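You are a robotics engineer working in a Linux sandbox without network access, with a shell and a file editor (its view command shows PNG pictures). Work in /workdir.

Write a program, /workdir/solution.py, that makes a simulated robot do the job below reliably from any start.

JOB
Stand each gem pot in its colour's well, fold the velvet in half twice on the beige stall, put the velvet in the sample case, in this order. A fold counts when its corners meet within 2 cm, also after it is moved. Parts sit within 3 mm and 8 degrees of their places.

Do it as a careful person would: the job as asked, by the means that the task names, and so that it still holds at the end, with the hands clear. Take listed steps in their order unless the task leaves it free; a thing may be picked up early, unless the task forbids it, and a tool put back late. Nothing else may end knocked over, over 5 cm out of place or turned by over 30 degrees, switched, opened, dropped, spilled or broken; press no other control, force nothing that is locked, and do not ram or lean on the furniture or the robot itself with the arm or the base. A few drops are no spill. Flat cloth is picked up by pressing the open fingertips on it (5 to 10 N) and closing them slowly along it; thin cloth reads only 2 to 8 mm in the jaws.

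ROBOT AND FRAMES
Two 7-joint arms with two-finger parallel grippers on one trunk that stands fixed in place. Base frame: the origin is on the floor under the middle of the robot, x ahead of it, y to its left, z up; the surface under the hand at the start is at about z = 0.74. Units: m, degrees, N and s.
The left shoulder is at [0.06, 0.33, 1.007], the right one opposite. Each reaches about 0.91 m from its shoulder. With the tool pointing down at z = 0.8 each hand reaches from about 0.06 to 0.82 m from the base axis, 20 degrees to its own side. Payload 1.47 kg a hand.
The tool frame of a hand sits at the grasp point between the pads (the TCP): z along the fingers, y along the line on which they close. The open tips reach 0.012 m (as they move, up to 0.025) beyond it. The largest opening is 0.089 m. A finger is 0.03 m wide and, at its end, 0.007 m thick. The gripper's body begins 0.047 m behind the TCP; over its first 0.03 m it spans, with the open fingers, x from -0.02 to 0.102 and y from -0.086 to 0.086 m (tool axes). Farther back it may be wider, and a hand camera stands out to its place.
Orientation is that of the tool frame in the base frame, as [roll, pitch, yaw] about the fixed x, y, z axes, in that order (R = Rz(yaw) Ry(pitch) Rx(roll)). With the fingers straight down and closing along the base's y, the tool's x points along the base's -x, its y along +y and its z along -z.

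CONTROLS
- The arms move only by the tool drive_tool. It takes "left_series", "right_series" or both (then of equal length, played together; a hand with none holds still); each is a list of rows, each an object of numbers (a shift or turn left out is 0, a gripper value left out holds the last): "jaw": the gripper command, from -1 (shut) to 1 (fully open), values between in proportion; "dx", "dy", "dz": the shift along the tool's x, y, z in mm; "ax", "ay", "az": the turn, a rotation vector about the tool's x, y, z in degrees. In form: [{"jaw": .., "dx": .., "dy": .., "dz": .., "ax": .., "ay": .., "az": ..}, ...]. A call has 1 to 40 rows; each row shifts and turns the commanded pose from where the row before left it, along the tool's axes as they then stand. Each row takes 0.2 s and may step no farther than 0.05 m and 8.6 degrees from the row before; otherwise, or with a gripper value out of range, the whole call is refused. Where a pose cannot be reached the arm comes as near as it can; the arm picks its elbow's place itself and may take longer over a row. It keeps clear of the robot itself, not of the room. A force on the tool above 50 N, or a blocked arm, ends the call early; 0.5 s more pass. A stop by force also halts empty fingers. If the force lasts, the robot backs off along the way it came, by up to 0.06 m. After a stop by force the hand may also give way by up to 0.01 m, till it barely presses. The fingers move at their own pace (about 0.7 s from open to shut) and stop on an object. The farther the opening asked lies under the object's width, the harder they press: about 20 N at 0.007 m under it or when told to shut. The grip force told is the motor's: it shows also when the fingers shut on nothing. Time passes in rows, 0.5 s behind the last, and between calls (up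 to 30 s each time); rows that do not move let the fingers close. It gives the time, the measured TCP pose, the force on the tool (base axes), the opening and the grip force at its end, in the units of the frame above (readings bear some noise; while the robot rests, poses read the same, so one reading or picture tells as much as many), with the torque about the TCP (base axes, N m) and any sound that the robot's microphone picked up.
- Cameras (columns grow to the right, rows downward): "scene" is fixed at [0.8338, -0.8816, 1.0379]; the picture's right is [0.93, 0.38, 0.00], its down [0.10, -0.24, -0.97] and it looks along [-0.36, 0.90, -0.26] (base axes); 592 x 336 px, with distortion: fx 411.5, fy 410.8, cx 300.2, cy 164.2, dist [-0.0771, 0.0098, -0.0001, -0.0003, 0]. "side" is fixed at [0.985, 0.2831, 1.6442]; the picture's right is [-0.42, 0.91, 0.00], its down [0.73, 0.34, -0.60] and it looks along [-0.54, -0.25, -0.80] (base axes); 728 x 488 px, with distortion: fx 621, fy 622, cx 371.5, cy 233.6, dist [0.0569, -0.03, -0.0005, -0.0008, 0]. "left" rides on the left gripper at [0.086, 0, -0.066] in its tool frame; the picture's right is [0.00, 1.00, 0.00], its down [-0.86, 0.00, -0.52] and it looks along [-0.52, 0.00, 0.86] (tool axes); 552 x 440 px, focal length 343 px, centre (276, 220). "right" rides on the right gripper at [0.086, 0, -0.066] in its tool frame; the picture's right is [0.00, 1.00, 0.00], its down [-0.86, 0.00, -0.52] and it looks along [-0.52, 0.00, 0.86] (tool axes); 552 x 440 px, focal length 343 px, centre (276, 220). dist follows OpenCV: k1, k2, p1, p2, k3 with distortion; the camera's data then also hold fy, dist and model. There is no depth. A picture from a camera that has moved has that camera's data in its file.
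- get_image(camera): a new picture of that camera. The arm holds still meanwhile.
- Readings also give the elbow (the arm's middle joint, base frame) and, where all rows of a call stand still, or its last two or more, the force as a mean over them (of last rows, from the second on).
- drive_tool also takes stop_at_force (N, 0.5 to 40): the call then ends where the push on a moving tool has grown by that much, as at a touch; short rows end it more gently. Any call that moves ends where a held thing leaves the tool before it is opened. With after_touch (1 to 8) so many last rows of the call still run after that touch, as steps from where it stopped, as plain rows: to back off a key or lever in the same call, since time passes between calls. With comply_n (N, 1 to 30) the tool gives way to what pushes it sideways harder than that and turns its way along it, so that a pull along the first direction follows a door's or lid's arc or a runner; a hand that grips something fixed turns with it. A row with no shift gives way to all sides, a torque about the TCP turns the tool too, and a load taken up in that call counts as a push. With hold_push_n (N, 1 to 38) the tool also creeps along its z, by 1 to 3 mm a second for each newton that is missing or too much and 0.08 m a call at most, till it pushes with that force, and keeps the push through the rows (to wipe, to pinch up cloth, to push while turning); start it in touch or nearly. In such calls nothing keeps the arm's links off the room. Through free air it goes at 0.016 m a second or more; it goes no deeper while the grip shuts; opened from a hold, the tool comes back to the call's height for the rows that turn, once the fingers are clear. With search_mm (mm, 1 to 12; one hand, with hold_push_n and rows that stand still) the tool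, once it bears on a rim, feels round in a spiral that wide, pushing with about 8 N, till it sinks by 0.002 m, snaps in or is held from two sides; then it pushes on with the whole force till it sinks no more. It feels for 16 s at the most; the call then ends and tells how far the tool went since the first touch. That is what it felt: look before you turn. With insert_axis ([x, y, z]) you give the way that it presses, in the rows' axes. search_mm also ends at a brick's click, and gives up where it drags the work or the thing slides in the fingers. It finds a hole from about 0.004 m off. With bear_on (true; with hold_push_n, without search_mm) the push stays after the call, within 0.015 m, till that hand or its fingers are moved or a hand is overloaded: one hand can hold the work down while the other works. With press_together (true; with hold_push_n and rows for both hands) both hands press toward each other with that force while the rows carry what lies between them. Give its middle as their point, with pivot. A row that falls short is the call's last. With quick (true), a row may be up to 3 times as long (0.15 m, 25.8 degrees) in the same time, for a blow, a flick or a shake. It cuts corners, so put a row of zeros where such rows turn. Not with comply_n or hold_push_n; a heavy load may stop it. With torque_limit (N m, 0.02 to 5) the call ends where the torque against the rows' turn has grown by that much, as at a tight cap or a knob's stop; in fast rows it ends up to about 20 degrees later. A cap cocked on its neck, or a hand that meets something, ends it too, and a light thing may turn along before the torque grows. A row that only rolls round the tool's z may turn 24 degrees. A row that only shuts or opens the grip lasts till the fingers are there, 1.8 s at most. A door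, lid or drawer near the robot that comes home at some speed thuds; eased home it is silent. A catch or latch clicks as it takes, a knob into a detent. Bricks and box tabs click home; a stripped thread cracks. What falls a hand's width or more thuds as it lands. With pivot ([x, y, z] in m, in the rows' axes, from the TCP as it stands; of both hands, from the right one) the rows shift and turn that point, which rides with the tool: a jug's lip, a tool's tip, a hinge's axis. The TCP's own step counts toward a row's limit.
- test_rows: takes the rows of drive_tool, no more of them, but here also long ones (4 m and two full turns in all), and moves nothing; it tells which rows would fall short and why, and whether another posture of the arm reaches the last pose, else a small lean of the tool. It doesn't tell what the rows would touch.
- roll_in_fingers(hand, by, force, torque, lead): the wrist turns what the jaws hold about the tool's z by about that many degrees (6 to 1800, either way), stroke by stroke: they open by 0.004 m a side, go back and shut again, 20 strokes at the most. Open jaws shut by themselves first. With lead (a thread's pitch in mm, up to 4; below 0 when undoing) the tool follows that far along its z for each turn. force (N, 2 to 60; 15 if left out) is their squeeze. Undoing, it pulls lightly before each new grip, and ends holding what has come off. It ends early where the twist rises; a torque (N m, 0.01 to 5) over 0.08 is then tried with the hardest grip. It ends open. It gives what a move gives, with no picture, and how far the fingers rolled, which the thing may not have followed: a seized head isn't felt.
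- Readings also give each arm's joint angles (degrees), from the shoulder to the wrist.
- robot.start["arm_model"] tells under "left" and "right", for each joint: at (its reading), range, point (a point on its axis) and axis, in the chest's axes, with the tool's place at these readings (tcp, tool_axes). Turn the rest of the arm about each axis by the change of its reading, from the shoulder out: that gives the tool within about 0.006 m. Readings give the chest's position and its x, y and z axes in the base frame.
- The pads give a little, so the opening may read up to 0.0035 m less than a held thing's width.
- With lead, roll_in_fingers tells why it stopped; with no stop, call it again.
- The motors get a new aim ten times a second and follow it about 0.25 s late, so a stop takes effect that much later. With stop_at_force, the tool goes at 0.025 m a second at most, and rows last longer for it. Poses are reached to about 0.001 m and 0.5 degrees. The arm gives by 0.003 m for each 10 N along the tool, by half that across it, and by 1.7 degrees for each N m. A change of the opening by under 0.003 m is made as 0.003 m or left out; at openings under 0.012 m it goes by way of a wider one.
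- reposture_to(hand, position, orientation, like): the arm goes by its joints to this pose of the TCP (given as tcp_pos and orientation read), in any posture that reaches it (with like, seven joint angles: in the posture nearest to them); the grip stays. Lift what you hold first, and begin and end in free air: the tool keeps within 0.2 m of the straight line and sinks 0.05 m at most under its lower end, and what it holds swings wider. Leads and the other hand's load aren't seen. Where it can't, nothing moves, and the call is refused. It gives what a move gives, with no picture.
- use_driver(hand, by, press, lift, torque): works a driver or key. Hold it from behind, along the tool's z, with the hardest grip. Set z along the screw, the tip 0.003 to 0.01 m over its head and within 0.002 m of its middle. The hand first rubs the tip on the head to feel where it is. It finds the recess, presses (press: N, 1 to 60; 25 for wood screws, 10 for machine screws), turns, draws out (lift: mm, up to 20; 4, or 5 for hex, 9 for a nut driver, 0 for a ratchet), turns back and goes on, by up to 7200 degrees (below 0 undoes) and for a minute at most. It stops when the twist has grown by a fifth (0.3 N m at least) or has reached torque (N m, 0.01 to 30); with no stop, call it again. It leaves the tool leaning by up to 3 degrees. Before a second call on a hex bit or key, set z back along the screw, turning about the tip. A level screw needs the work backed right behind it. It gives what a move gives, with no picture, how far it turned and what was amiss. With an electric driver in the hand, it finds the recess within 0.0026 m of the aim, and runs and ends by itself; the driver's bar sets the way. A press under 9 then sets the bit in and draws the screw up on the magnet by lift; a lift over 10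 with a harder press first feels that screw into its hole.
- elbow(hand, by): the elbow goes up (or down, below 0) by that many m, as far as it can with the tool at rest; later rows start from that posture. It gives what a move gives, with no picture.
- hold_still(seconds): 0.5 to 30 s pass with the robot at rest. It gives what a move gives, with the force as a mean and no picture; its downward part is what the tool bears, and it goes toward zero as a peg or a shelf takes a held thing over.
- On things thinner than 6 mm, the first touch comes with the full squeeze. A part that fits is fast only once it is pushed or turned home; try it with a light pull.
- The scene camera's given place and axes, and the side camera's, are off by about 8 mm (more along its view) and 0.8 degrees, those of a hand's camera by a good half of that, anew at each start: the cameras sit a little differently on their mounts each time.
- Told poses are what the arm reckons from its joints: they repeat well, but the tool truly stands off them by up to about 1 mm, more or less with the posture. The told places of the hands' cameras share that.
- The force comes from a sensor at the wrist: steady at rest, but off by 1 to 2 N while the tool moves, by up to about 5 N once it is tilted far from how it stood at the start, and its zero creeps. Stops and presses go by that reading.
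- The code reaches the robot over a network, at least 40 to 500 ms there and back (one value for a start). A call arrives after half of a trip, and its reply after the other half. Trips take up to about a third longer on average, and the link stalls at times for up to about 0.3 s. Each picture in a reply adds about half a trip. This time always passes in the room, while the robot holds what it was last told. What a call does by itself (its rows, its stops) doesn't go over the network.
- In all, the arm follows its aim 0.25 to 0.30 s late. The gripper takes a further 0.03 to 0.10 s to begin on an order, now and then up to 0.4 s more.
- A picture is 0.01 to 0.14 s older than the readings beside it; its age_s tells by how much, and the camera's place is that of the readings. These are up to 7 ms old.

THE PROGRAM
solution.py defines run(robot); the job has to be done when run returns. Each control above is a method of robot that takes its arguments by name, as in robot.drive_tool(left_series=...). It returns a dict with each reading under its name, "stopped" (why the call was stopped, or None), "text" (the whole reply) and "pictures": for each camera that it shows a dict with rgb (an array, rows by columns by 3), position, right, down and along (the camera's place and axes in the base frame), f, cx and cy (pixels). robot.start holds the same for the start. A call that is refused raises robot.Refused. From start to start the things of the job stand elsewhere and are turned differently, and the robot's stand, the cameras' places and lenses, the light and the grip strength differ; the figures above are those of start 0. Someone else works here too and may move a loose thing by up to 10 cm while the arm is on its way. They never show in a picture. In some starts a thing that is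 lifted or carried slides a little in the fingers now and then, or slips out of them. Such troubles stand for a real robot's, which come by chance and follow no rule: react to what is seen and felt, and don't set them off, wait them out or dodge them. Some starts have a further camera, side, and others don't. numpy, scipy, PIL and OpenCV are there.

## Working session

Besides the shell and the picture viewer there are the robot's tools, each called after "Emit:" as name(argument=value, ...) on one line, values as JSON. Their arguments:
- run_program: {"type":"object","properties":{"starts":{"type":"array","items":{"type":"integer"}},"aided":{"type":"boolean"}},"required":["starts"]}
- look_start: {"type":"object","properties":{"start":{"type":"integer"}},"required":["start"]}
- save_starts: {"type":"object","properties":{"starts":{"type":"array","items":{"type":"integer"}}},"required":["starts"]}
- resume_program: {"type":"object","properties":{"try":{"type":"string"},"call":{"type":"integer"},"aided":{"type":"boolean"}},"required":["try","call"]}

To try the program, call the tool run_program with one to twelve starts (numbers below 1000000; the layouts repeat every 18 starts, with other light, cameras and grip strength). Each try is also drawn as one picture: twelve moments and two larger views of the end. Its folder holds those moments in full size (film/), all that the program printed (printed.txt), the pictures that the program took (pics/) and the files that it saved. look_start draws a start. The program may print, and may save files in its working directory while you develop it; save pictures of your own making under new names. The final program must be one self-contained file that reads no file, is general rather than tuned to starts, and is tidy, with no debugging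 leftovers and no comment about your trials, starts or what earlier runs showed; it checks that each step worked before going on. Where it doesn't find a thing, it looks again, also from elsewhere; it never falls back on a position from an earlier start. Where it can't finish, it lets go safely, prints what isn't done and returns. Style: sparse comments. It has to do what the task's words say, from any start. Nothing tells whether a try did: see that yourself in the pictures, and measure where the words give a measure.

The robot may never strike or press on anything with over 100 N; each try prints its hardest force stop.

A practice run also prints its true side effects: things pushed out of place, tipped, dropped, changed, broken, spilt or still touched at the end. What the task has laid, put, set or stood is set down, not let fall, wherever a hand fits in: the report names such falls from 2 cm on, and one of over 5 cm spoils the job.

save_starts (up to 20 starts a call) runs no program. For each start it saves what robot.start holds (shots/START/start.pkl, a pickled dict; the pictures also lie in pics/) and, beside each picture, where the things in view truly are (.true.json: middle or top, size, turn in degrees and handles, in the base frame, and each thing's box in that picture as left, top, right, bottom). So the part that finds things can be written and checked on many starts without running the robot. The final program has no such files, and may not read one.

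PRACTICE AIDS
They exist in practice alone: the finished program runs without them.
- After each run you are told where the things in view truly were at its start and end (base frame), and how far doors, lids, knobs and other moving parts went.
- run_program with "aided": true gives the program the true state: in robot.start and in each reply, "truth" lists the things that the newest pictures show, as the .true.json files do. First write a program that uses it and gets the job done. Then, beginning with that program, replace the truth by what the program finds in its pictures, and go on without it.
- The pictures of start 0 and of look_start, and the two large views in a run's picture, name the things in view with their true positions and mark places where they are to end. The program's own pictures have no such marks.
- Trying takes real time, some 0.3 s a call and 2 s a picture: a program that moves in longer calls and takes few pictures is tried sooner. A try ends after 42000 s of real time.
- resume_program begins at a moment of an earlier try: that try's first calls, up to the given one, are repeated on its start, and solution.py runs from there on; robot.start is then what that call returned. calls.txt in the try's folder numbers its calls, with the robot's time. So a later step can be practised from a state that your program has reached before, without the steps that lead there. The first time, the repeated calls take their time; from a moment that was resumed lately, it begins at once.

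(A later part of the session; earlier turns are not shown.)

```bash
cd /workdir && cat src/e_pots.py
```

```text
# ---------------------------------------------------------------- the stall

class Stall:
    """What is known of the stall: found by looking round, and checked again before each use."""

    def __init__(self, rig):
        self.rig = rig
        first = [View(p, c if c in HANDS else None) for c, p in rig.robot.start['pictures'].items()]
        rig.park('left')
        self.case = self.seek_case(first)
        self.views = self.calibrate([view for view in first if view.hand])
        self.measure_case(self.views)
        self.wells = read_tags(self.views, self.case)
        self.near, self.end = self.seek_rims()
        print('rims', mm(self.spot(0, 0) - self.case.middle), round(self.near.way, 1), round(self.end.way, 1))  #D

    def spot(self, inward, along):
        """The place so far from the stall's near edge and from its left end."""
        return self.near.crossing(self.end.point, self.end.way + 90) - inward * self.near.out - along * self.end.out

    def within(self, points):
        """Whether the points lie on the free part of the stall."""
        return (np.abs(self.near.beyond(points) + 0.285) < 0.285) & (np.abs(self.end.beyond(points) + 0.6) < 0.6)

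    def seek_rims(self):
        """The stall's near edge and its left end."""
        near = end = None
        for x, y in ((0.02, 0.82), (0.08, 0.72), (-0.02, 0.92), (0.15, 0.85), (0, 0.6)):
            for view in self.rig.look('left', self.case.middle + (x, y, 0), 0, 20, 0.4):
                near, end = near or find_rim(view, 180), end or find_rim(view, 90)
            if near and end:
                self.rig.park('left')
                return near, end
        raise Trouble("the stall's edges were not found")

    def seek_case(self, views):
        for y in (-0.3, -0.1, -0.5, None):
            score, case = find_case(views)
            if score > 0.2:
                return case
            if y is not None:
                views = views + self.rig.look('right', (0.5, y), 0, 20, 0.45)
        raise Trouble('the sample case was not found')

    def calibrate(self, views):
        rig = self.rig
        targets = {'right': self.case.point(0.12, 0.2), 'left': self.case.point(0.12, 0.74)}
        sides = {'right': [(0, 20, 0.43), (75, 5, 0.32), (0, 0, 0.21), (-90, 15, 0.38)],
                 'left': [(-75, 5, 0.32), (0, 0, 0.21), (90, 15, 0.38)]}
        for attempt in range(3):
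            for hand in HANDS:
                for side in sides[hand]:
                    views = views + rig.look(hand, targets[hand] + attempt * np.array([0.03, 0.04, 0]), *side)
                if hand == 'left':
                    rig.park(hand)
            rig.mounts, support = fit_mounts(views, self.case.point(0.2, 0.3), lambda p: self.case.clearance(p) < 0.03)
            open('mounts.txt', 'w').write(repr({h: m.tolist() for h, m in rig.mounts.items()}))  #D
            if min(support.values()) >= 3:
                return views
        raise Trouble('the hand cameras could not be calibrated')

    def measure_case(self, views, filled=()):
        """Finds the case exactly, looking for it anew if it has been moved."""
        for attempt in range(3):
            for view in sorted(views, key=lambda v: np.linalg.norm(v.eye - self.case.point(0, 0, TABLE)))[:4]:
                case = fit_case(view, self.case, filled)
                if case and self.tags_in_row(view, case):
                    self.case = case
                    return
            wide = self.rig.look('right', self.case.point(0.08, 0), (0, -60, 40)[attempt], 15, 0.46)
            self.case = self.seek_case(wide)
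            views = wide + self.rig.look('right', self.case.point(0, 0), -90, 12, 0.28)
        raise Trouble('the wells were not found')

    def watch_case(self):
        """Measures the filled case from its right, which leaves the way over it free."""
        self.measure_case(self.rig.look('right', self.case.point(0.03, 0), 90, 60, 0.4), range(5))

    @staticmethod
    def tags_in_row(view, case):
        """Guards against a fit that is off by a whole well."""
        beside = np.array([[case.point(0.022, (k - 2) * WELL_PITCH, BLOCK_TOP) for k in (0, 4)]])
        felt, seen = view.sample(beside, shades(view)['felt'])
        return not (felt * seen > 0.6).any()


# ---------------------------------------------------------------- the pots

class Pots:
    HAND = 'right'
    AJAR = 0.046
    STANDING, SEATED = TABLE + POT_HEIGHT, CASE_FLOOR + POT_HEIGHT
    CARRIED = SEATED + POT_HEIGHT + 0.008

    def __init__(self, stall):
        self.stall, self.rig = stall, stall.rig
        self.loose, self.done = {}, set()
        self.survey(stall.views)

    def filled(self):
        return [self.stall.wells[colour] for colour in self.done]

    def seat(self, colour):
        return at(self.stall.case.well(self.stall.wells[colour]), self.SEATED)

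    def survey(self, views):
        """Notes the pots that these views show standing on the felt."""
        case = self.stall.case
        for colour in set(COLOURS) - self.done:
            p, score = spot_lid(views, colour, Grid(case.point(0.2, 0.25), (0.28, 0.5), 0.002), self.STANDING - LID_HEIGHT / 2,
                                lambda p: (case.clearance(p) > 0.008) & self.stall.within(p))
            if score > 0.25:
                self.loose[colour] = Pot(at(p, self.STANDING))

    def ground(self, points, colour):
        """The height of what stands under these points, this pot aside."""
        z = self.stall.case.height(points)
        for pot in [Pot(self.seat(c)) for c in self.done] + [pot for c, pot in self.loose.items() if c != colour]:
            over = np.linalg.norm((points - pot.middle)[..., :2], axis=-1) < POT_RADIUS + 0.007 * (pot.tilt > 0)
            z = np.maximum(z, over * (pot.middle[2] + POT_HEIGHT / 2))
        return z

    def settled(self, pot, colour):
        """A pot that nearly stands or nearly lies does so exactly, on whatever is under it."""
        floors = self.ground(pot.middle + Grid((0, 0), 0.006, 0.003).points(0).reshape(-1, 3), colour)
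        for tilt, axis, height in ((0, UP, POT_HEIGHT / 2), (90, toward(heading(pot.axis)), POT_RADIUS), (180, -UP, POT_HEIGHT / 2)):
            middle = pot.top - LID_HEIGHT / 2 * pot.axis - (POT_HEIGHT - LID_HEIGHT) / 2 * axis
            z = min(floors + height, key=lambda z: abs(z - middle[2]))
            if abs(pot.tilt - tilt) < 18:
                return Pot(at(middle, z if abs(z - middle[2]) < 0.005 else middle[2]) + POT_HEIGHT / 2 * axis, axis)
        return pot

    def seated(self):
        """The pots whose lids are seen just where they belong, from both ends of the row of wells."""
        views = [view for yaw, lean in ((90, 0), (-90, 0), (-90, 12))
                 for view in self.rig.look(self.HAND, self.stall.case.middle, yaw, lean, 0.28)]
        self.stall.measure_case(views[-1:], range(5))
        seated = set()
        for colour in COLOURS:
            fits = [fit_lid(view, colour, self.seat(colour)) for view in views]
            off, found = np.mean([(gap(top, self.seat(colour)), found) for top, found in fits], 0)
            print('  ', colour, mm(off, 1), round(found, 2), end='' if colour != 'black' else '\n')  #D
            if off < 0.003 and found > 0.4:
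                seated.add(colour)
        return seated

    def seek(self, colour, near):
        """Looks for a pot that was moved or has fallen: in its well, near this place, then all over the stall."""
        stall = self.stall
        if gap(near, self.seat(colour)) < 0.08 and colour in self.seated():
            self.loose[colour] = Pot(self.seat(colour))
            return
        places = [stall.case.point(x, y) for y in (0, 0.2, -0.18, 0.4, 0.6) for x in (0.2, 0.02, 0.38)]
        for target in [near] + sorted(places, key=lambda p: gap(p, near)):
            for _ in range(3):
                views = self.rig.look_round(self.HAND, target, 0.27)
                pot = len(views) > 1 and find_pot(views, colour, stall.case, Grid(target, 0.24, 0.003),
                                                  lambda p: stall.within(p) & (p[..., 2] > self.ground(p, colour) + 0.002))
                if not pot:
                    break
                pot_error(self.rig, colour, pot, self.settled(pot, colour), 0)  #D
                if gap(pot.middle, target) < 0.06:
                    self.survey(views)
                    self.loose[colour] = self.settled(pot, colour)
                    return
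                target = pot.middle
        raise Trouble(f'the {colour} pot was not found')

    @staticmethod
    def holding(top, yaw, lean):
        """The pose in which the fingers hold the lid of an upright pot."""
        R, a = pointing(yaw, lean), np.radians(lean)
        beyond = (0.012 - 0.015 * np.sin(a)) / np.cos(a)
        return by_tips(top - 0.006 * UP + R.apply([0, 0, beyond]), R, 2 * POT_RADIUS), R

    def room(self, colour, p, R):
        """How far the opened fingers of a hand in this pose stay from the other pots and the case."""
        tips = p + R.apply([0, 0, tip_length(self.AJAR)])
        for margin in (0.012, 0.008, 0.004, 0.001, -0.003):
            across = np.linspace(POT_RADIUS + 0.003, self.AJAR / 2 + 0.008 + margin, 6)
            along = np.linspace(-1, 1, 9) * (0.015 + margin)
            points = tips + R.apply(list(itertools.product(along, np.r_[across, -across], (0, -0.02))))
            if (np.maximum(points[:, 2], tips[2] - 0.004) > self.ground(points, colour)).all():
                return margin
        return -0.01

    def plan(self, colour):
        """The yaw and lean to take a pot with: as upright as its distance allows, and clear of its neighbours."""
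        top = self.loose[colour].top
        options = [(lean + 0.08 * abs(yaw + 90) - 3000 * self.room(colour, *self.holding(top, yaw, lean)), yaw, lean)
                   for lean in (0, 12, 24, 36, 45) for yaw in range(-135, 106, 15)]
        for _, yaw, lean in sorted(options):
            if all(self.rig.reaches(self.HAND, *self.holding(top + z * UP, yaw, lean)) for z in (0, 0.1)):
                return yaw, lean
        raise Trouble(f'the {colour} pot is out of reach')

    def has_pot(self):
        return 0.024 < self.rig.width(self.HAND) < 0.037

    def clasp(self, on):
        """Comes down round a pot and closes on it; lets go and rises if that fails."""
        rig, hand = self.rig, self.HAND
        rig.move(hand, *[(on[0] + 0.035 * UP, on[1], self.AJAR)] * 2, on, step=0.005, stop_at_force=8)
        if rig.pose(hand)[0][2] < on[0][2] + 0.003:
            rig.trim({hand: on})
            rig.move(hand, *[(*rig.aim[hand], w) for w in (0.038, 0.031, 0.02, 0.02)])
            if self.has_pot():
                return True
        rig.grip([hand], self.AJAR)
        rig.rise(hand)
        return False

    def pick(self, colour):
        """Takes an upright pot; gives the yaw, the lean and what the hand is off by, or None."""
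        rig, hand, planned = self.rig, self.HAND, self.loose[colour].top
        yaw, lean = self.plan(colour)
        if not rig.travel(hand, *self.holding(planned + 0.055 * UP, yaw, lean), 0.07):
            raise Trouble(f'the hand cannot get to the {colour} pot')
        top, found = fit_lid(rig.picture(hand), colour, planned)
        print(colour, yaw, lean, 'lid', mm(top - true_pot(rig, colour), 1)[:2], round(found, 2), 'moved', mm(gap(top, planned)))  #D
        on = self.holding(top, yaw, lean)
        if found > 0.6 and self.clasp(on):
            return yaw, lean, rig.pose(hand)[0] - on[0]
        return None

    def insert(self, colour, yaw, lean, offset):
        """Carries the pot by way of the bay, clear of the other wells, and lets it down into its own."""
        rig, hand, stall = self.rig, self.HAND, self.stall
        start, k = self.loose[colour].top, stall.wells[colour]
        turns = sorted((-90, 90), key=lambda a: abs(a - yaw)) + [-120, 120, -60, 60]
        yaws = [stall.case.yaw + a for a in turns]
        end = next((a for a in yaws if rig.reaches(hand, *self.holding(self.seat(colour), a, lean))), yaws[0])

        def over_well(z, back=0.):
            top = at(stall.case.well(k), z) + spin(end - yaw).apply(offset) - back * toward(end)
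            return self.holding(top, end, lean)

        self.colour = colour  #D
        high = max(self.CARRIED, start[2] + 0.012)
        way = [stall.case.point(*np.clip(stall.case.own(p)[:2], (0.06, -0.085), (0.22, 0.085)), self.CARRIED)
               for p in (start, stall.case.well(k) - 0.02 * toward(end))]
        rig.move(hand, self.holding(at(start, high), yaw, lean), *[self.holding(p, end, lean) for p in way],
                 *[over_well(self.CARRIED, 0.02)] * 2, step=0.025)
        in_hand(rig, colour, 'carried')  #D
        if not self.has_pot():
            return False
        hidden = [j for j in range(5) if (stall.case.well(j) - stall.case.well(k)) @ toward(end) < -0.01]
        case = fit_case(rig.picture(hand), stall.case, self.filled() + hidden, reach=0.008)
        print('   case', case and (mm(case.well(k) - true_well(rig, k), 1)[:2], round(case.yaw, 1)), 'was', mm(stall.case.well(k) - true_well(rig, k), 1)[:2])  #D
        if case:
            stall.case = case
        else:
            stall.measure_case(rig.look(hand, stall.case.middle, -90, 12, 0.28), self.filled())
            if not rig.travel(hand, *over_well(self.CARRIED)) and self.has_pot():
                raise Trouble('the wells are out of reach')
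        return not rig.move(hand, over_well(self.CARRIED), step=0.01) and self.sink(*over_well(self.SEATED))

    def sink(self, home, R):
        """Lowers the pot; where it meets the well's rim, the wrist's moment tells which way to shift it."""
        rig, hand = self.rig, self.HAND
        down, height = R.inv().apply(-UP).tolist(), 0.021
        lever = -POT_HEIGHT * UP + R.apply([0, 0, tip_length(2 * POT_RADIUS) - 0.018])
        for _ in range(8):
            rig.move(hand, (at(rig.aim[hand][0], home[2] + height), R), *[(home + height * UP, R)] * 2, step=0.01)
            rig.trim({hand: (home + height * UP, R)}, 0.0003)
            idle = rig.load(hand)
            print('   pot-well', mm(true_pot(rig, self.colour) - true_well(rig, self.stall.wells[self.colour]), 1)[:2], mm(rig.pose(hand)[0] - home, 1)[:2], end=' ')  #D
            if self.has_pot():
                rig.move(hand, (home - 0.005 * UP, R), step=0.0012, stop_at_force=3)
            height = rig.pose(hand)[0][2] - home[2]
            print('depth', mm(rig.pose(hand)[0] - home, 1), end=' ' if height > 0.008 else '\n')  #D
            if height < 0.008 or not self.has_pot():
                return self.has_pot()
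            rig.drive({hand: [rig.row()] * 6}, hold_push_n=4, insert_axis=down)
            force, moment = rig.load(hand) - idle
            rim = np.cross(UP, moment - np.cross(lever, force))
            print('load', force.round(2), 'rim', mm(rim / max(force[2], 0.5), 1)[:2])  #D
            home, height = home - 0.001 * toward(heading(rim)), height + 0.005
        return False

    def righting(self, colour):
        """The poses that take a toppled pot and set it down in the bay: upright, or else lying handily."""
        pot, arm, options = self.loose[colour], self.rig.arms[self.HAND], []

        def pose(p, R):
            return by_tips(p + R.apply([0, 0, 0.006]), R, 2 * POT_RADIUS), R

        headings = range(-180, 180, 30) if pot.tilt == 180 else [heading(pot.axis)]
        grips = [(turn, lean, 0.004 * pot.axis * (pot.tilt < 120)) for turn in (0, 180) for lean in (-20, -10, 0, 15, 30, 45)]
        grips += [(turn, lean, up * UP) for turn in (90, -90) for lean, up in ((0, 0), (-20, 0), (20, 0), (40, 0), (0, 0.0165))]
        for along, (turn, lean, shift) in itertools.product(headings, grips):
            on = pose(pot.middle + shift, pointing(along + turn, lean))
            cramped = 2000 * shift[2] - 15000 * min(self.room(colour, *on), 0.004)
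            for tilt in (0, 10, 20, 90, 100, 110):
                R = Rot.from_rotvec((tilt - pot.tilt) * toward(along + 90), degrees=True) * on[1]
                x, y, z = R.as_matrix()[2]
                if abs(y) < 0.1 and -21 < heading((-z, x)) < 61:
                    options.append((cramped + tilt + 0.1 * abs(lean) + 0.01 * abs(wrap(along + turn)), on, spin(-along) * R, tilt))
        for _, on, R, tilt in sorted(options, key=lambda option: option[0]):
            for way in (-90, 90, -45, 45):
                off = pose(at(self.stall.case.bay(), CASE_FLOOR + (0.016 if tilt > 45 else 0.023)), spin(way) * R)
                joints = [arm.solve(p + z * UP, S) for z in (0, 0.1) for p, S in (on, off)]
                if all(q is not None and abs(q[6]) < 160 for q in joints) and abs(joints[0][6] - joints[1][6]) < 200:
                    print('  righting', round(pot.tilt), '->', tilt, way, mm(self.room(colour, *on)), np.round(on[1].as_matrix()[2], 2))  #D
                    return on, ((on[0] + off[0]) / 2, Rot.from_matrix(arm.forward(np.radians(joints[0] + joints[1]) / 2)[1])), off
        raise Trouble(f'the {colour} pot lies out of reach')

    def stand_up(self, colour):
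        rig, hand = self.rig, self.HAND
        on, halfway, off = self.righting(colour)
        if not rig.travel(hand, on[0] + 0.06 * UP, on[1], self.AJAR):
            raise Trouble(f'the hand cannot get to the {colour} pot')
        if self.clasp(on):
            rig.move(hand, *[(at(p, self.CARRIED + 0.01), R) for p, R in (on, halfway, off, off)], step=0.025)
            in_hand(rig, colour, 'turned')  #D
            if self.has_pot() and gap(rig.pose(hand)[0], off[0]) > 0.006:
                rig.travel(hand, off[0] + 0.04 * UP, off[1])
            rig.set_down(hand)

    def stow(self, colour):
        rig, hand = self.rig, self.HAND
        for _ in range(12):
            pot, seated = self.loose[colour], False
            if pot.tilt:
                self.stand_up(colour)
            elif np.linalg.norm(pot.top - self.seat(colour)) < 0.005:
                seated = True
            elif grasp := self.pick(colour):
                seated = self.insert(colour, *grasp)
                rig.grip([hand], 0.042)
            rig.rise(hand)
            if seated:
                del self.loose[colour]
                return
            self.seek(colour, rig.pose(hand)[0])
        raise Trouble(f'the {colour} pot could not be stood in its well')

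    def handiness(self, colour):
        top = self.loose[colour].top
        return max(self.room(colour, *self.holding(top, yaw, 0)) for yaw in range(0, 180, 15)), -self.stall.case.own(top)[1]

    def run(self):
        for _ in range(3):
            todo = [c for c in COLOURS if c not in self.done]
            for colour in todo:
                if colour not in self.loose:
                    self.seek(colour, self.seat(colour))
            while todo:
                colour = max(todo, key=self.handiness)
                self.stow(colour)
                self.done.add(colour)
                todo.remove(colour)
            self.done = self.seated()
            if len(self.done) == len(COLOURS):
                return
        raise Trouble('not every pot is seen in its well')
```

```bash
cd /workdir && cat src/f_velvet.py src/g_main.py
```

```text
# ---------------------------------------------------------------- the velvet

def pair(middle, height, line, half, lean=0., width=0.):
    """Both hands on a line, the left one ahead, closing across it; lean tips the fingers to its right."""
    poses = {}
    for hand, side in SIDE.items():
        R = pointing(line + 90 - 90 * side, lean, line - 90)
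        poses[hand] = by_tips(at(middle, TABLE + height) + side * half * toward(line), R, width), R, width
    return poses


def under(p, height, way, lean, width=0.):
    """A hand that leans along way, with its lower fingertip at this height over p."""
    R = pointing(way + 90, lean, way)
    across = R.apply([0, 1, 0])
    return by_tips(at(p, TABLE + height) + np.sign(across[2]) * across * width / 2, R, width), R, width


class Velvet:
    """The first fold is pinched up along its crease. After that the velvet is only taken by its faces,
    where it hangs over the stall's end, so that its layers cannot shift."""

    HAND = 'left'
    AJAR, OUTSIDE = 0.06, 0.009

    def __init__(self, stall):
        self.stall, self.rig = stall, stall.rig
        self.rig.park('right')
        seen = find_velvet(stall.views, Grid(stall.spot(0.3, 0.4), (0.3, 0.4), 0.003))
        self.outline = self.locate(seen.middle if seen else stall.spot(0.25, 0.35), 0.44)
        self.size, self.area = self.outline.sides.mean(), self.outline.area

    def locate(self, guess, distance, hand=HAND):
        """Looks for the velvet where it should be, then all over the stall."""
        for target in [guess] + [self.stall.spot(x, y) for y in (0.25, 0.6, 0.9) for x in (0.15, 0.4)]:
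            views = []
            for yaw in (0, -50, 50):
                views += self.rig.look(hand, target - 0.13 * distance * toward(yaw), yaw, 25, distance)
                outline = find_velvet(views, Grid(target, 0.32, 0.001))
                if outline is None:
                    break
                if outline.whole:
                    self.outline = outline
                    return outline
                target = outline.middle
            distance = 0.4
        raise Trouble('the velvet was not found')

    def check_held(self, hands):
        if not all(map(self.rig.holds, hands)):
            raise Trouble('the velvet slipped from the fingers')

    def press(self, poses, force):
        """Sets the open fingertips down and shares the load evenly between the two of each hand."""
        rig = self.rig
        above = {h: (p + 0.016 * UP, R) for h, (p, R, _) in poses.items()}
        rig.follow([{h: (p + 0.046 * UP, R, w) for h, (p, R, w) in poses.items()}, above, above], step=0.03)
        rig.trim(above, 0.001)
        idle = {h: rig.load(h) for h in poses}
        rig.follow([{h: (p + 0.003 * UP, R) for h, (p, R, _) in poses.items()}], step=0.006)
        rolls = dict.fromkeys(poses, 0.)
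        for _ in range(4):
            rig.drive({h: [rig.row(turn=(rolls[h] / 2, 0, 0))] * 2 + [rig.row()] * 4 for h in poses}, hold_push_n=force)
            for h, (_, R, w) in poses.items():
                uneven = (rig.load(h) - idle[h])[1] @ R.apply([1, 0, 0]) / (force * (w / 2 + 0.003))
                rolls[h] = 0.8 * np.clip(uneven, -1, 1) * (abs(uneven) > 0.45)
            if not any(rolls.values()):
                break

    def ease_off(self, hands):
        self.rig.drive({h: [self.rig.row((0, 0, -0.004))] * 2 + [self.rig.row()] * 2 for h in hands})
        self.rig.aim.update({h: self.rig.pose(h) for h in hands})

    def slide(self, spot, yaw, goal, turn):
        """Draws the velvet over the felt under the open fingertips, and looks where it lies then."""
        rig, hand, width, R, middle = self.rig, self.HAND, 0.08, pointing(yaw), self.outline.middle
        if not rig.travel(hand, at(spot, rig.HIGH), R):
            raise Trouble('the velvet is out of reach')
        if self.outline.shown(rig.picture(hand)):
            self.press({hand: (by_tips(at(spot, TABLE), R, width), R, width)}, 6)
            p, R = rig.aim[hand]
            rig.move(hand, *[(p + t * at(goal - spot), spin(t * turn) * R) for t in (0.5, 1)], step=0.01, turn=2, hold_push_n=6)
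            self.ease_off([hand])
            middle = goal + spin(turn).apply(middle - spot)
        else: print('   NOT SHOWN')  #D
        self.locate(middle, 0.1 + np.sqrt(self.outline.area))

    def pinch_crease(self, place):
        """Pinches up the velvet's middle line at both ends; gives its middle, direction and half length."""
        rig, width = self.rig, 0.04
        for _ in range(5):
            o = self.outline
            hover = pair(o.middle, 0.17, o.yaw + 90, 0.145, width=OPEN)
            if abs(o.yaw) > 25 or not all(rig.reaches(h, p + 0.01 * UP, R) for h, (p, R, _) in hover.items()):
                rig.park('right')
                goal = place + 0.04 * toward(0)
                lead = 0.06 * unit(goal - o.middle)
                self.slide(o.middle + lead, 0, goal + spin(-o.yaw).apply(lead), -o.yaw)
                continue
            if not all(rig.travel(h, *hover[h]) for h in HANDS):
                continue
            o = find_velvet([rig.picture(h) for h in HANDS], Grid(o.middle, 0.3, 0.001))
            if o: print('  open', mm(o.sides), mm(o.middle - self.outline.middle), round(o.yaw - self.outline.yaw, 1))  #D
            if o and gap(o.middle, self.outline.middle) < 0.01 and np.ptp(o.sides) < 0.025:
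                line = heading(sum(o.side(0)) - sum(o.side(180))) + 90
                left, right = o.border(o.middle, line), o.border(o.middle, line + 180)
                middle, half = (left + right) / 2, gap(left, right) / 2 - 0.016
                self.press(pair(middle, 0, line, half, width=width), 8)
                closing = [rig.row(width=w) for w in (*np.linspace(width, 0, 8), 0, 0)]
                rig.drive(dict.fromkeys(HANDS, closing), hold_push_n=8)
                self.ease_off(HANDS)
                print('  widths', [mm(rig.width(h), 1) for h in HANDS], end='')  #D
                if all(map(rig.holds, HANDS)):
                    return middle, line, half
                rig.drive(dict.fromkeys(HANDS, closing[::-1]), hold_push_n=4)
                self.ease_off(HANDS)
            rig.park('right')
            self.locate(self.outline.middle, 0.44)
        raise Trouble('the velvet could not be pinched up')

    def fold_once(self):
        """Lifts the crease till both halves hang from it, then draws them out flat toward the robot."""
        rig, stall, end = self.rig, self.stall, 95
        place = np.array([max(0.53, stall.spot(0.14, 0.4)[0]), max(0.17, stall.case.point(0.14, 0.37)[1]), 0])
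        start, line, half = self.pinch_crease(place)
        away, hanging = toward(end - 90), self.size / 2 - 0.02
        last = place - (self.size / 4 - 0.02) * away
        first = last + (hanging + 0.04) * away
        rig.follow([pair(start + t * (first - start), hanging + 0.025, line + t * (end - line), half, 15 * t)
                    for t in (*np.linspace(0, 1, 6), 1, 1)], step=0.02, turn=5)
        self.check_held(HANDS)
        rig.follow([pair(first - 0.02 * away, hanging - 0.008, end, half, 15), pair(first - 0.05 * away, hanging - 0.02, end, half, 15),
                    pair(last, 0.012, end, half, 30)], step=0.013)
        rig.follow([pair(last, 0.012 + w / 4, end, half, 30, w) for w in (0.013, 0.013, 0.025, 0.04)]
                   + [pair(last - 0.04 * away, 0.06, end, half, 30, 0.04)], step=0.015)
        rel(rig, 'free', -away, end)  #D
        rig.park('right')
        self.check_fold(self.locate(place, 0.33), 1)

    def check_fold(self, outline, folds):
        """Layers that lie 2 cm apart make the outline larger than this."""
        short, long = np.sort([outline.sides[::2].max(), outline.sides[1::2].max()])
        print('  fold', folds, mm(outline.sides), mm(self.size), round(outline.area / self.area * 2 ** folds, 2))  #D
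        if short > self.size / 2 + 0.012 or long > self.size / folds + 0.02 or abs(outline.area / self.area * 2 ** folds - 1) > 0.15:
            raise Trouble("the velvet's corners do not meet")

    def scooping(self, p, way, slant):
        """The poses that take the lower finger down past the overhang, in under it and up, and those that close on it."""
        rim = self.stall.end
        clear = 0.004 + 0.015 * abs(np.tan(np.radians(way - rim.way)))
        path = ((0.02, 0.13, -25), (clear + 0.032, 0.02, -8), (clear + 0.032, -0.033, -5), (clear, -0.035, 0), (clear, -0.035, 0),
                (0.014, -0.024, 0), (0.016, -0.011, 0), (self.OUTSIDE, 0.004, 0), (self.OUTSIDE, 0.004, 0))

        def pose(out, height, lean, width=self.AJAR):
            return under(rim.crossing(p, way) - out * toward(way), height, way, slant + lean, width)

        return [pose(*step) for step in path], [pose(*path[-1], w) for w in (*np.linspace(self.AJAR, 0, 14), 0, 0)]

    def stance(self, station):
        """The way and the slant to scoop with: as square to the stall's end and as flat as the arm allows."""
        rim = self.stall.end
        for turn, slant in [(0, 55), (0, 50)] + [(turn, 45) for turn in range(0, 41, 5)]:
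            poses, closing = self.scooping(station, rim.way - 180 + turn, slant)
            if all(self.rig.reaches(self.HAND, p + 0.008 * rim.out, R) for p, R, _ in poses + closing[-1:]):
                return rim.way - 180 + turn, slant
        raise Trouble("the stall's end is out of reach")

    def hang_over(self, inset, goal, way):
        """Slides the velvet's left side out over the stall's end; gives where and which way to take it."""
        o = self.outline

        def grip_line():
            normal = way + 180 + wrap(o.yaw - way, 90)
            corner, other = o.side(normal)
            return corner + inset * unit(other - corner), normal

        p, facing = grip_line()
        depth = gap(o.border(p, facing), o.border(p, facing + 180))
        for _ in range(6):
            grip = o.border(p, facing + 180) + depth * toward(facing)
            turn = wrap(way + 180 - facing)
            if _: print('  over', mm(grip - goal)[:2], round(turn, 1), 'way', round(way), end='')  #D
            if abs((grip - goal) @ self.stall.end.out) < 0.005 and gap(grip, goal) < 0.012 and abs(turn) < 4:
                return grip, way - turn
            spot = o.middle + 0.015 * toward(facing - 90) + (depth - self.size / 2) / 4 * toward(facing)
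            self.slide(spot, facing - 90, goal + spin(turn).apply(spot - grip), turn)
            o = self.outline
            p, facing = grip_line()
        raise Trouble("the velvet could not be slid to the stall's end")

    def take(self, poses, closing, thickness):
        """Takes the overhanging edge by its faces; backs out if the jaws don't hold all its layers."""
        rig, hand = self.rig, self.HAND
        if not rig.travel(hand, *poses[0]) or rig.move(hand, poses[1], step=0.02):
            return False
        if not rig.move(hand, *poses[2:], step=0.005, stop_at_force=10):
            rig.move(hand, *closing)
            print(' took', mm(rig.width(hand), 1), rig.state[hand + '_grasp_force'], end=''); rig.picture(hand)  #D
            if rig.holds(hand) and rig.width(hand) > thickness:
                return True
            rig.grip([hand], 0.03)
        p, R = rig.aim[hand]
        rig.move(hand, (p + 0.03 * self.stall.end.out, R), poses[1], poses[0], step=0.01)
        return False

    def fetch(self, inset, overhang, thickness):
        """Takes the velvet's left side, so far from its open corner; gives the fingertips' place and way."""
        station = self.stall.spot(0.025 + self.size / 2 - inset, 0)
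        way, slant = self.stance(station)
        print('  slant', slant, end='')  #D
        for _ in range(3):
            grip, taken = self.hang_over(inset, station - overhang * toward(way), way)
            if self.take(*self.scooping(grip, taken, slant), thickness):
                return self.stall.end.crossing(grip, taken) - self.OUTSIDE * toward(taken), taken
            self.locate(self.outline.middle, 0.33)
            self.slide(self.outline.middle, way + 90, self.outline.middle + 0.06 * toward(way), 0)
        raise Trouble("the velvet's edge could not be taken")

    def fold_again(self):
        """Takes one end and drapes it onto the other, mirroring its loose corners onto theirs."""
        rig, hand = self.rig, self.HAND
        free, crease = (np.subtract(*self.outline.side(way)) for way in (0, 180))
        start, taken = self.fetch(0.07, 0.026, 0.0018)
        free = spin(heading(np.subtract(*self.outline.side(taken - 90))) - heading(crease)).apply(free)
        resting, across = self.outline.side(taken + 90)[0], unit(free)
        moving = resting - free
        T = tr(rig, None); print(' true', mm(T[:, :2] - start[:2]), 'mov', mm(moving - start)[:2], 'rest', mm(resting - start)[:2], 'taken', round(taken, 1), 'across', round(heading(across), 1))  #D
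        end = start + ((resting + moving - 2 * start) @ across) * across
        way = taken + 2 * wrap(heading(across) - taken)
        rig.move(hand, under((start + end) / 2, 0.39 * self.size, heading(across), 0), *[under(end, 0.014, way, -50)] * 2, step=0.013, turn=5)
        self.check_held([hand])
        rig.move(hand, *[under(end, 0.014, way, -50, w) for w in (0.013, 0.013, 0.02)],
                 under(end + 0.045 * across, 0.03, way, -50, 0.02), step=0.013)
        rig.rise(hand)
        rel(rig, 'free', -across, way + 90)  #D
        self.check_fold(self.locate(end - 0.06 * across, 0.26), 2)

    def swing_round(self, tips, way):
        """Turns the held packet flat on the felt, as a cart is turned, till it trails toward the case."""
        axle, poses = tips + 0.08 * toward(way), []
        ways = np.linspace(way, self.stall.case.yaw - 270, 20)
        for way, radius in zip(ways, np.interp(ways, (-270, -180, -130, -90), (0.1, 0.08, 0.01, 0))):
            poses.append(under(axle - 0.072 * toward(way), 0.025, way, 20))
            axle = axle - radius * np.radians(ways[0] - ways[1]) * toward(way)
        self.rig.move(self.HAND, *poses, step=0.01, turn=4)

    def towing(self):
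        """The poses that draw the packet over the case's wall into the bay, and those that let go of it."""
        case = self.stall.case
        path = [(0.33, 0.035, 0, 0), (0.16, 0.06, 0.5, 0), (0.05, 0.06, 0.85, 0)]
        path += [(-0.018, 0.035, 1, width) for width in (0, 0, 0.02, 0.02, 0.035)] + [(-0.018, 0.065, 1, 0.035), (0.01, 0.1, 1, 0.035)]
        for lean, turn, x in ((30, 0, 0.14), (40, 0, 0.137), (50, 0, 0.133), (57, 0, 0.13), (63, 0, 0.128),
                              (63, 4, 0.13), (63, 8, 0.135), (65, 14, 0.14), (70, 25, 0.14)):
            poses = [under(case.point(x, y), height, case.yaw + 90 + share * turn, -share * lean, width)
                     for y, height, share, width in path]
            if all(self.rig.reaches(self.HAND, p, R) for p, R, _ in poses):
                print(' tow', lean, turn, end='')  #D
                return poses[:5], poses[5:]
        raise Trouble('the case is out of reach')

    def put_in_case(self):
        """Takes the packet by its stiff second crease and tows it, since its layers would part if it hung free."""
        rig, hand, stall = self.rig, self.HAND, self.stall
        stall.watch_case()
        ready = self.towing()[0][0]
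        self.swing_round(*self.fetch(self.size / 4, 0.032, 0.0026))
        rig.move(hand, ready, step=0.02, turn=5)
        rel(rig, 'near', toward(90), 180); print()  #D
        stall.watch_case()
        poses, leaving = self.towing()
        self.check_held([hand])
        rig.move(hand, *poses, step=0.013, turn=5)
        rig.picture('right')  #D
        rig.move(hand, *leaving, step=0.01)
        rig.park(hand)
        outline = self.locate(stall.case.bay(), 0.3, 'right')
        rel(rig, 'free', toward(90), 180)  #D
        self.check_fold(outline, 2)
        print('  in bay', mm((stall.case.own(outline.edge) - stall.case.own(stall.case.bay())).max(0)[:2]), mm((stall.case.own(outline.edge) - stall.case.own(stall.case.bay())).min(0)[:2]))  #D
        if stall.case.off_bay(outline.edge).max() > 0.118:
            raise Trouble('the velvet does not lie wholly in the case')


# ---------------------------------------------------------------- the job

def run(robot):
    rig = Rig(robot)
    todo = ['standing the gem pots in their wells', 'the first fold', 'the second fold', 'putting the velvet in the case']
    try:
        stall = Stall(rig)
        if not SKIP: Pots(stall).run()  #D
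        #F Pots(stall).run()
        del todo[0]
        velvet = Velvet(stall)
        for step in (velvet.fold_once, velvet.fold_again, velvet.put_in_case):
            step()
            del todo[0]
    except (Trouble, robot.Refused) as why:
        print(f'Not done: {", ".join(todo)} ({why}).')
    rig.withdraw()
SKIP = False  #D
```

Emit:
run_program(starts=[0,3,5,7,10,11,16,17], aided=true)

```text
start 0: the program ran to its end; ended at 432 s after 191 calls; force stops 0; side effects: none; picture: runs/050_start0/film.png
truly, at the start (base frame, m): red gem pot middle [0.438, -0.116, 0.757], turned 13.0 degrees; yellow gem pot middle [0.518, -0.004, 0.757], turned 174.0 degrees; green gem pot middle [0.558, -0.113, 0.757], turned 95.0 degrees; blue gem pot middle [0.67, -0.032, 0.757], turned -133.0 degrees; black gem pot middle [0.489, -0.057, 0.757], turned 158.0 degrees; velvet middle [0.636, 0.237, 0.74], its own corners [[0.438, 0.367, 0.741], [0.506, 0.05, 0.741], [0.823, 0.112, 0.742], [0.755, 0.428, 0.741]], 100% lying open; beige stall top [0.735, 0.01, 0.74], turned -90.0 degrees; sample case top [0.63, -0.305, 0.746], turned -90.0 degrees; sample case middle [0.598, -0.305, 0.755], turned -90.0 degrees
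truly, at the end (base frame, m): red gem pot middle [0.487, -0.211, 0.763], turned 12.0 degrees; yellow gem pot middle [0.487, -0.258, 0.763], turned 174.0 degrees; green gem pot middle [0.487, -0.304, 0.763], turned 93.0 degrees; blue gem pot middle [0.487, -0.351, 0.763], turned -134.0 degrees; black gem pot middle [0.487, -0.399, 0.763], turned 157.0 degrees; velvet middle [0.634, -0.307, 0.75], its own corners [[0.531, -0.252, 0.751], [0.547, -0.259, 0.747], [0.542, -0.253, 0.748], [0.538, -0.255, 0.749]], 27% lying open; beige stall top [0.735, 0.01, 0.74], turned -90.0 degrees; sample case top [0.63, -0.305, 0.746], turned -90.0 degrees; sample case middle [0.598, -0.305, 0.755], turned -90.0 degrees

start 3: the program ran to its end; ended at 476 s after 212 calls; force stops 0; side effects: none; picture: runs/050_start3/film.png
truly, at the start (base frame, m): red gem pot middle [0.69, -0.01, 0.757], turned -22.0 degrees; yellow gem pot middle [0.434, -0.118, 0.757], turned -145.0 degrees; green gem pot middle [0.633, -0.008, 0.757], turned -17.0 degrees; blue gem pot middle [0.638, -0.117, 0.757], turned 22.0 degrees; black gem pot middle [0.579, -0.045, 0.757], turned 1.0 degrees; velvet middle [0.672, 0.196, 0.74], its own corners [[0.459, 0.299, 0.741], [0.568, -0.006, 0.741], [0.874, 0.097, 0.742], [0.765, 0.401, 0.741]], 100% lying open; beige stall top [0.735, 0.01, 0.74], turned -90.0 degrees; sample case top [0.63, -0.305, 0.746], turned -90.0 degrees; sample case middle [0.598, -0.305, 0.755], turned -90.0 degrees
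truly, at the end (base frame, m): red gem pot middle [0.488, -0.21, 0.763], turned -82.0 degrees; yellow gem pot middle [0.487, -0.257, 0.763], turned -145.0 degrees; green gem pot middle [0.487, -0.304, 0.763], turned -18.0 degrees; blue gem pot middle [0.487, -0.35, 0.763], turned 22.0 degrees; black gem pot middle [0.487, -0.398, 0.763], turned 16.0 degrees; velvet middle [0.624, -0.301, 0.75], its own corners [[0.527, -0.239, 0.751], [0.536, -0.25, 0.747], [0.532, -0.243, 0.748], [0.533, -0.244, 0.749]], 27% lying open; beige stall top [0.735, 0.01, 0.74], turned -90.0 degrees; sample case top [0.63, -0.305, 0.746], turned -90.0 degrees; sample case middle [0.598, -0.304, 0.755], turned -90.0 degrees

start 5: the program ran to its end; ended at 378 s after 184 calls; force stops 0; side effects: none; picture: runs/050_start5/film.png
truly, at the start (base frame, m): red gem pot middle [0.539, -0.222, 0.757], turned 74.0 degrees; yellow gem pot middle [0.559, -0.149, 0.757], turned -112.0 degrees; green gem pot middle [0.618, -0.131, 0.757], turned 157.0 degrees; blue gem pot middle [0.465, -0.108, 0.757], turned 157.0 degrees; black gem pot middle [0.389, -0.224, 0.757], turned -34.0 degrees; velvet middle [0.428, 0.125, 0.74], its own corners [[0.261, 0.292, 0.741], [0.264, -0.031, 0.741], [0.586, -0.035, 0.742], [0.584, 0.288, 0.741]], 100% lying open; beige stall top [0.585, -0.09, 0.74], turned -90.0 degrees; sample case top [0.48, -0.405, 0.746], turned -90.0 degrees; sample case middle [0.448, -0.405, 0.755], turned -90.0 degrees
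truly, at the end (base frame, m): red gem pot middle [0.337, -0.311, 0.763], turned 74.0 degrees; yellow gem pot middle [0.338, -0.358, 0.763], turned -113.0 degrees; green gem pot middle [0.337, -0.405, 0.763], turned 156.0 degrees; blue gem pot middle [0.337, -0.453, 0.763], turned 157.0 degrees; black gem pot middle [0.337, -0.499, 0.763], turned -33.0 degrees; velvet middle [0.469, -0.406, 0.75], its own corners [[0.388, -0.326, 0.751], [0.393, -0.339, 0.747], [0.39, -0.332, 0.748], [0.391, -0.332, 0.749]], 26% lying open; beige stall top [0.585, -0.09, 0.74], turned -90.0 degrees; sample case top [0.48, -0.405, 0.746], turned -90.0 degrees; sample case middle [0.448, -0.405, 0.755], turned -90.0 degrees

start 7: the program ran to its end; ended at 369 s after 173 calls; force stops 0; side effects: none; picture: runs/050_start7/film.png
truly, at the start (base frame, m): red gem pot middle [0.553, -0.074, 0.757], turned -138.0 degrees; yellow gem pot middle [0.466, -0.109, 0.757], turned 13.0 degrees; green gem pot middle [0.491, -0.2, 0.757], turned -8.0 degrees; blue gem pot middle [0.371, -0.101, 0.757], turned 75.0 degrees; black gem pot middle [0.612, -0.198, 0.757], turned -77.0 degrees; velvet middle [0.481, 0.211, 0.74], its own corners [[0.383, 0.426, 0.741], [0.272, 0.122, 0.741], [0.573, 0.006, 0.741], [0.684, 0.309, 0.741]], 100% lying open; beige stall top [0.585, -0.04, 0.74], turned -90.0 degrees; sample case top [0.48, -0.355, 0.746], turned -90.0 degrees; sample case middle [0.448, -0.355, 0.755], turned -90.0 degrees
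truly, at the end (base frame, m): red gem pot middle [0.338, -0.26, 0.763], turned -138.0 degrees; yellow gem pot middle [0.338, -0.307, 0.763], turned 13.0 degrees; green gem pot middle [0.338, -0.354, 0.763], turned -8.0 degrees; blue gem pot middle [0.337, -0.401, 0.763], turned 75.0 degrees; black gem pot middle [0.337, -0.448, 0.763], turned -78.0 degrees; velvet middle [0.478, -0.349, 0.75], its own corners [[0.397, -0.27, 0.752], [0.4, -0.282, 0.747], [0.398, -0.276, 0.748], [0.401, -0.275, 0.749]], 26% lying open; beige stall top [0.585, -0.04, 0.74], turned -90.0 degrees; sample case top [0.48, -0.355, 0.746], turned -90.0 degrees; sample case middle [0.448, -0.355, 0.755], turned -90.0 degrees

start 10: the program ran to its end; ended at 448 s after 203 calls; force stops 0; side effects: none; picture: runs/050_start10/film.png
truly, at the start (base frame, m): red gem pot middle [0.687, 0.049, 0.757], turned -117.0 degrees; yellow gem pot middle [0.487, -0.008, 0.757], turned -77.0 degrees; green gem pot middle [0.338, -0.052, 0.757], turned 94.0 degrees; blue gem pot middle [0.422, 0.111, 0.757], turned 75.0 degrees; black gem pot middle [0.508, 0.088, 0.757], turned -22.0 degrees; velvet middle [0.495, 0.316, 0.74], its own corners [[0.314, 0.468, 0.741], [0.344, 0.146, 0.741], [0.666, 0.17, 0.742], [0.636, 0.492, 0.741]], 100% lying open; beige stall top [0.635, 0.11, 0.74], turned -90.0 degrees; sample case top [0.53, -0.205, 0.746], turned -90.0 degrees; sample case middle [0.498, -0.205, 0.755], turned -90.0 degrees
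truly, at the end (base frame, m): red gem pot middle [0.387, -0.11, 0.763], turned 153.0 degrees; yellow gem pot middle [0.387, -0.157, 0.763], turned -78.0 degrees; green gem pot middle [0.386, -0.206, 0.763], turned 94.0 degrees; blue gem pot middle [0.387, -0.253, 0.763], turned 75.0 degrees; black gem pot middle [0.387, -0.299, 0.763], turned -22.0 degrees; velvet middle [0.521, -0.191, 0.75], its own corners [[0.445, -0.111, 0.752], [0.44, -0.124, 0.747], [0.439, -0.116, 0.748], [0.447, -0.116, 0.749]], 27% lying open; beige stall top [0.635, 0.11, 0.74], turned -90.0 degrees; sample case top [0.53, -0.205, 0.746], turned -90.0 degrees; sample case middle [0.498, -0.205, 0.755], turned -90.0 degrees

start 11: the program ran to its end; ended at 486 s after 217 calls; force stops 0; side effects: none; picture: runs/050_start11/film.png
truly, at the start (base frame, m): red gem pot middle [0.476, -0.143, 0.757], turned 96.0 degrees; yellow gem pot middle [0.624, -0.115, 0.757], turned 88.0 degrees; green gem pot middle [0.696, -0.133, 0.757], turned -112.0 degrees; blue gem pot middle [0.484, -0.073, 0.757], turned 152.0 degrees; black gem pot middle [0.414, -0.119, 0.757], turned -70.0 degrees; velvet middle [0.598, 0.193, 0.74], its own corners [[0.482, 0.399, 0.741], [0.397, 0.087, 0.741], [0.707, -0.004, 0.742], [0.792, 0.308, 0.741]], 100% lying open; beige stall top [0.685, -0.04, 0.74], turned -90.0 degrees; sample case top [0.58, -0.355, 0.746], turned -90.0 degrees; sample case middle [0.548, -0.355, 0.755], turned -90.0 degrees
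truly, at the end (base frame, m): red gem pot middle [0.437, -0.261, 0.763], turned 96.0 degrees; yellow gem pot middle [0.438, -0.309, 0.763], turned 83.0 degrees; green gem pot middle [0.437, -0.354, 0.763], turned -113.0 degrees; blue gem pot middle [0.437, -0.402, 0.763], turned 151.0 degrees; black gem pot middle [0.437, -0.449, 0.763], turned -70.0 degrees; velvet middle [0.577, -0.356, 0.75], its own corners [[0.483, -0.308, 0.752], [0.484, -0.295, 0.747], [0.483, -0.293, 0.749], [0.486, -0.31, 0.749]], 28% lying open; beige stall top [0.685, -0.04, 0.74], turned -90.0 degrees; sample case top [0.58, -0.355, 0.746], turned -90.0 degrees; sample case middle [0.548, -0.355, 0.755], turned -90.0 degrees

start 16: the program ran to its end; ended at 423 s after 195 calls; force stops 0; side effects: none; picture: runs/050_start16/film.png
truly, at the start (base frame, m): red gem pot middle [0.765, -0.116, 0.757], turned 177.0 degrees; yellow gem pot middle [0.702, -0.055, 0.757], turned -60.0 degrees; green gem pot middle [0.598, -0.038, 0.757], turned -23.0 degrees; blue gem pot middle [0.571, -0.097, 0.757], turned -174.0 degrees; black gem pot middle [0.5, -0.081, 0.757], turned 59.0 degrees; velvet middle [0.617, 0.24, 0.74], its own corners [[0.425, 0.378, 0.741], [0.479, 0.059, 0.741], [0.799, 0.108, 0.742], [0.744, 0.426, 0.741]], 100% lying open; beige stall top [0.735, 0.01, 0.74], turned -90.0 degrees; sample case top [0.63, -0.305, 0.746], turned -90.0 degrees; sample case middle [0.598, -0.305, 0.755], turned -90.0 degrees
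truly, at the end (base frame, m): red gem pot middle [0.488, -0.211, 0.763], turned 87.0 degrees; yellow gem pot middle [0.487, -0.258, 0.763], turned -105.0 degrees; green gem pot middle [0.486, -0.305, 0.763], turned -23.0 degrees; blue gem pot middle [0.487, -0.352, 0.763], turned -172.0 degrees; black gem pot middle [0.487, -0.399, 0.763], turned 59.0 degrees; velvet middle [0.63, -0.301, 0.75], its own corners [[0.533, -0.241, 0.751], [0.543, -0.25, 0.747], [0.537, -0.244, 0.748], [0.538, -0.246, 0.749]], 26% lying open; beige stall top [0.735, 0.01, 0.74], turned -90.0 degrees; sample case top [0.63, -0.305, 0.746], turned -90.0 degrees; sample case middle [0.598, -0.305, 0.755], turned -90.0 degrees

start 17: the program ran to its end; ended at 390 s after 191 calls; force stops 0; side effects: none; picture: runs/050_start17/film.png
truly, at the start (base frame, m): red gem pot middle [0.493, -0.046, 0.757], turned 62.0 degrees; yellow gem pot middle [0.39, -0.025, 0.757], turned 92.0 degrees; green gem pot middle [0.594, -0.034, 0.757], turned -29.0 degrees; blue gem pot middle [0.445, 0.013, 0.757], turned -120.0 degrees; black gem pot middle [0.614, 0.036, 0.757], turned 121.0 degrees; velvet middle [0.574, 0.282, 0.74], its own corners [[0.436, 0.473, 0.741], [0.387, 0.154, 0.741], [0.705, 0.099, 0.742], [0.754, 0.418, 0.741]], 100% lying open; beige stall top [0.685, 0.06, 0.74], turned -90.0 degrees; sample case top [0.58, -0.255, 0.746], turned -90.0 degrees; sample case middle [0.548, -0.255, 0.755], turned -90.0 degrees
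truly, at the end (base frame, m): red gem pot middle [0.437, -0.16, 0.763], turned 62.0 degrees; yellow gem pot middle [0.437, -0.207, 0.763], turned 96.0 degrees; green gem pot middle [0.438, -0.255, 0.763], turned -29.0 degrees; blue gem pot middle [0.438, -0.301, 0.763], turned -119.0 degrees; black gem pot middle [0.437, -0.349, 0.763], turned 118.0 degrees; velvet middle [0.575, -0.248, 0.75], its own corners [[0.492, -0.17, 0.752], [0.497, -0.182, 0.747], [0.493, -0.176, 0.748], [0.497, -0.174, 0.749]], 26% lying open; beige stall top [0.685, 0.06, 0.74], turned -90.0 degrees; sample case top [0.58, -0.255, 0.746], turned -90.0 degrees; sample case middle [0.548, -0.255, 0.755], turned -90.0 degrees
```

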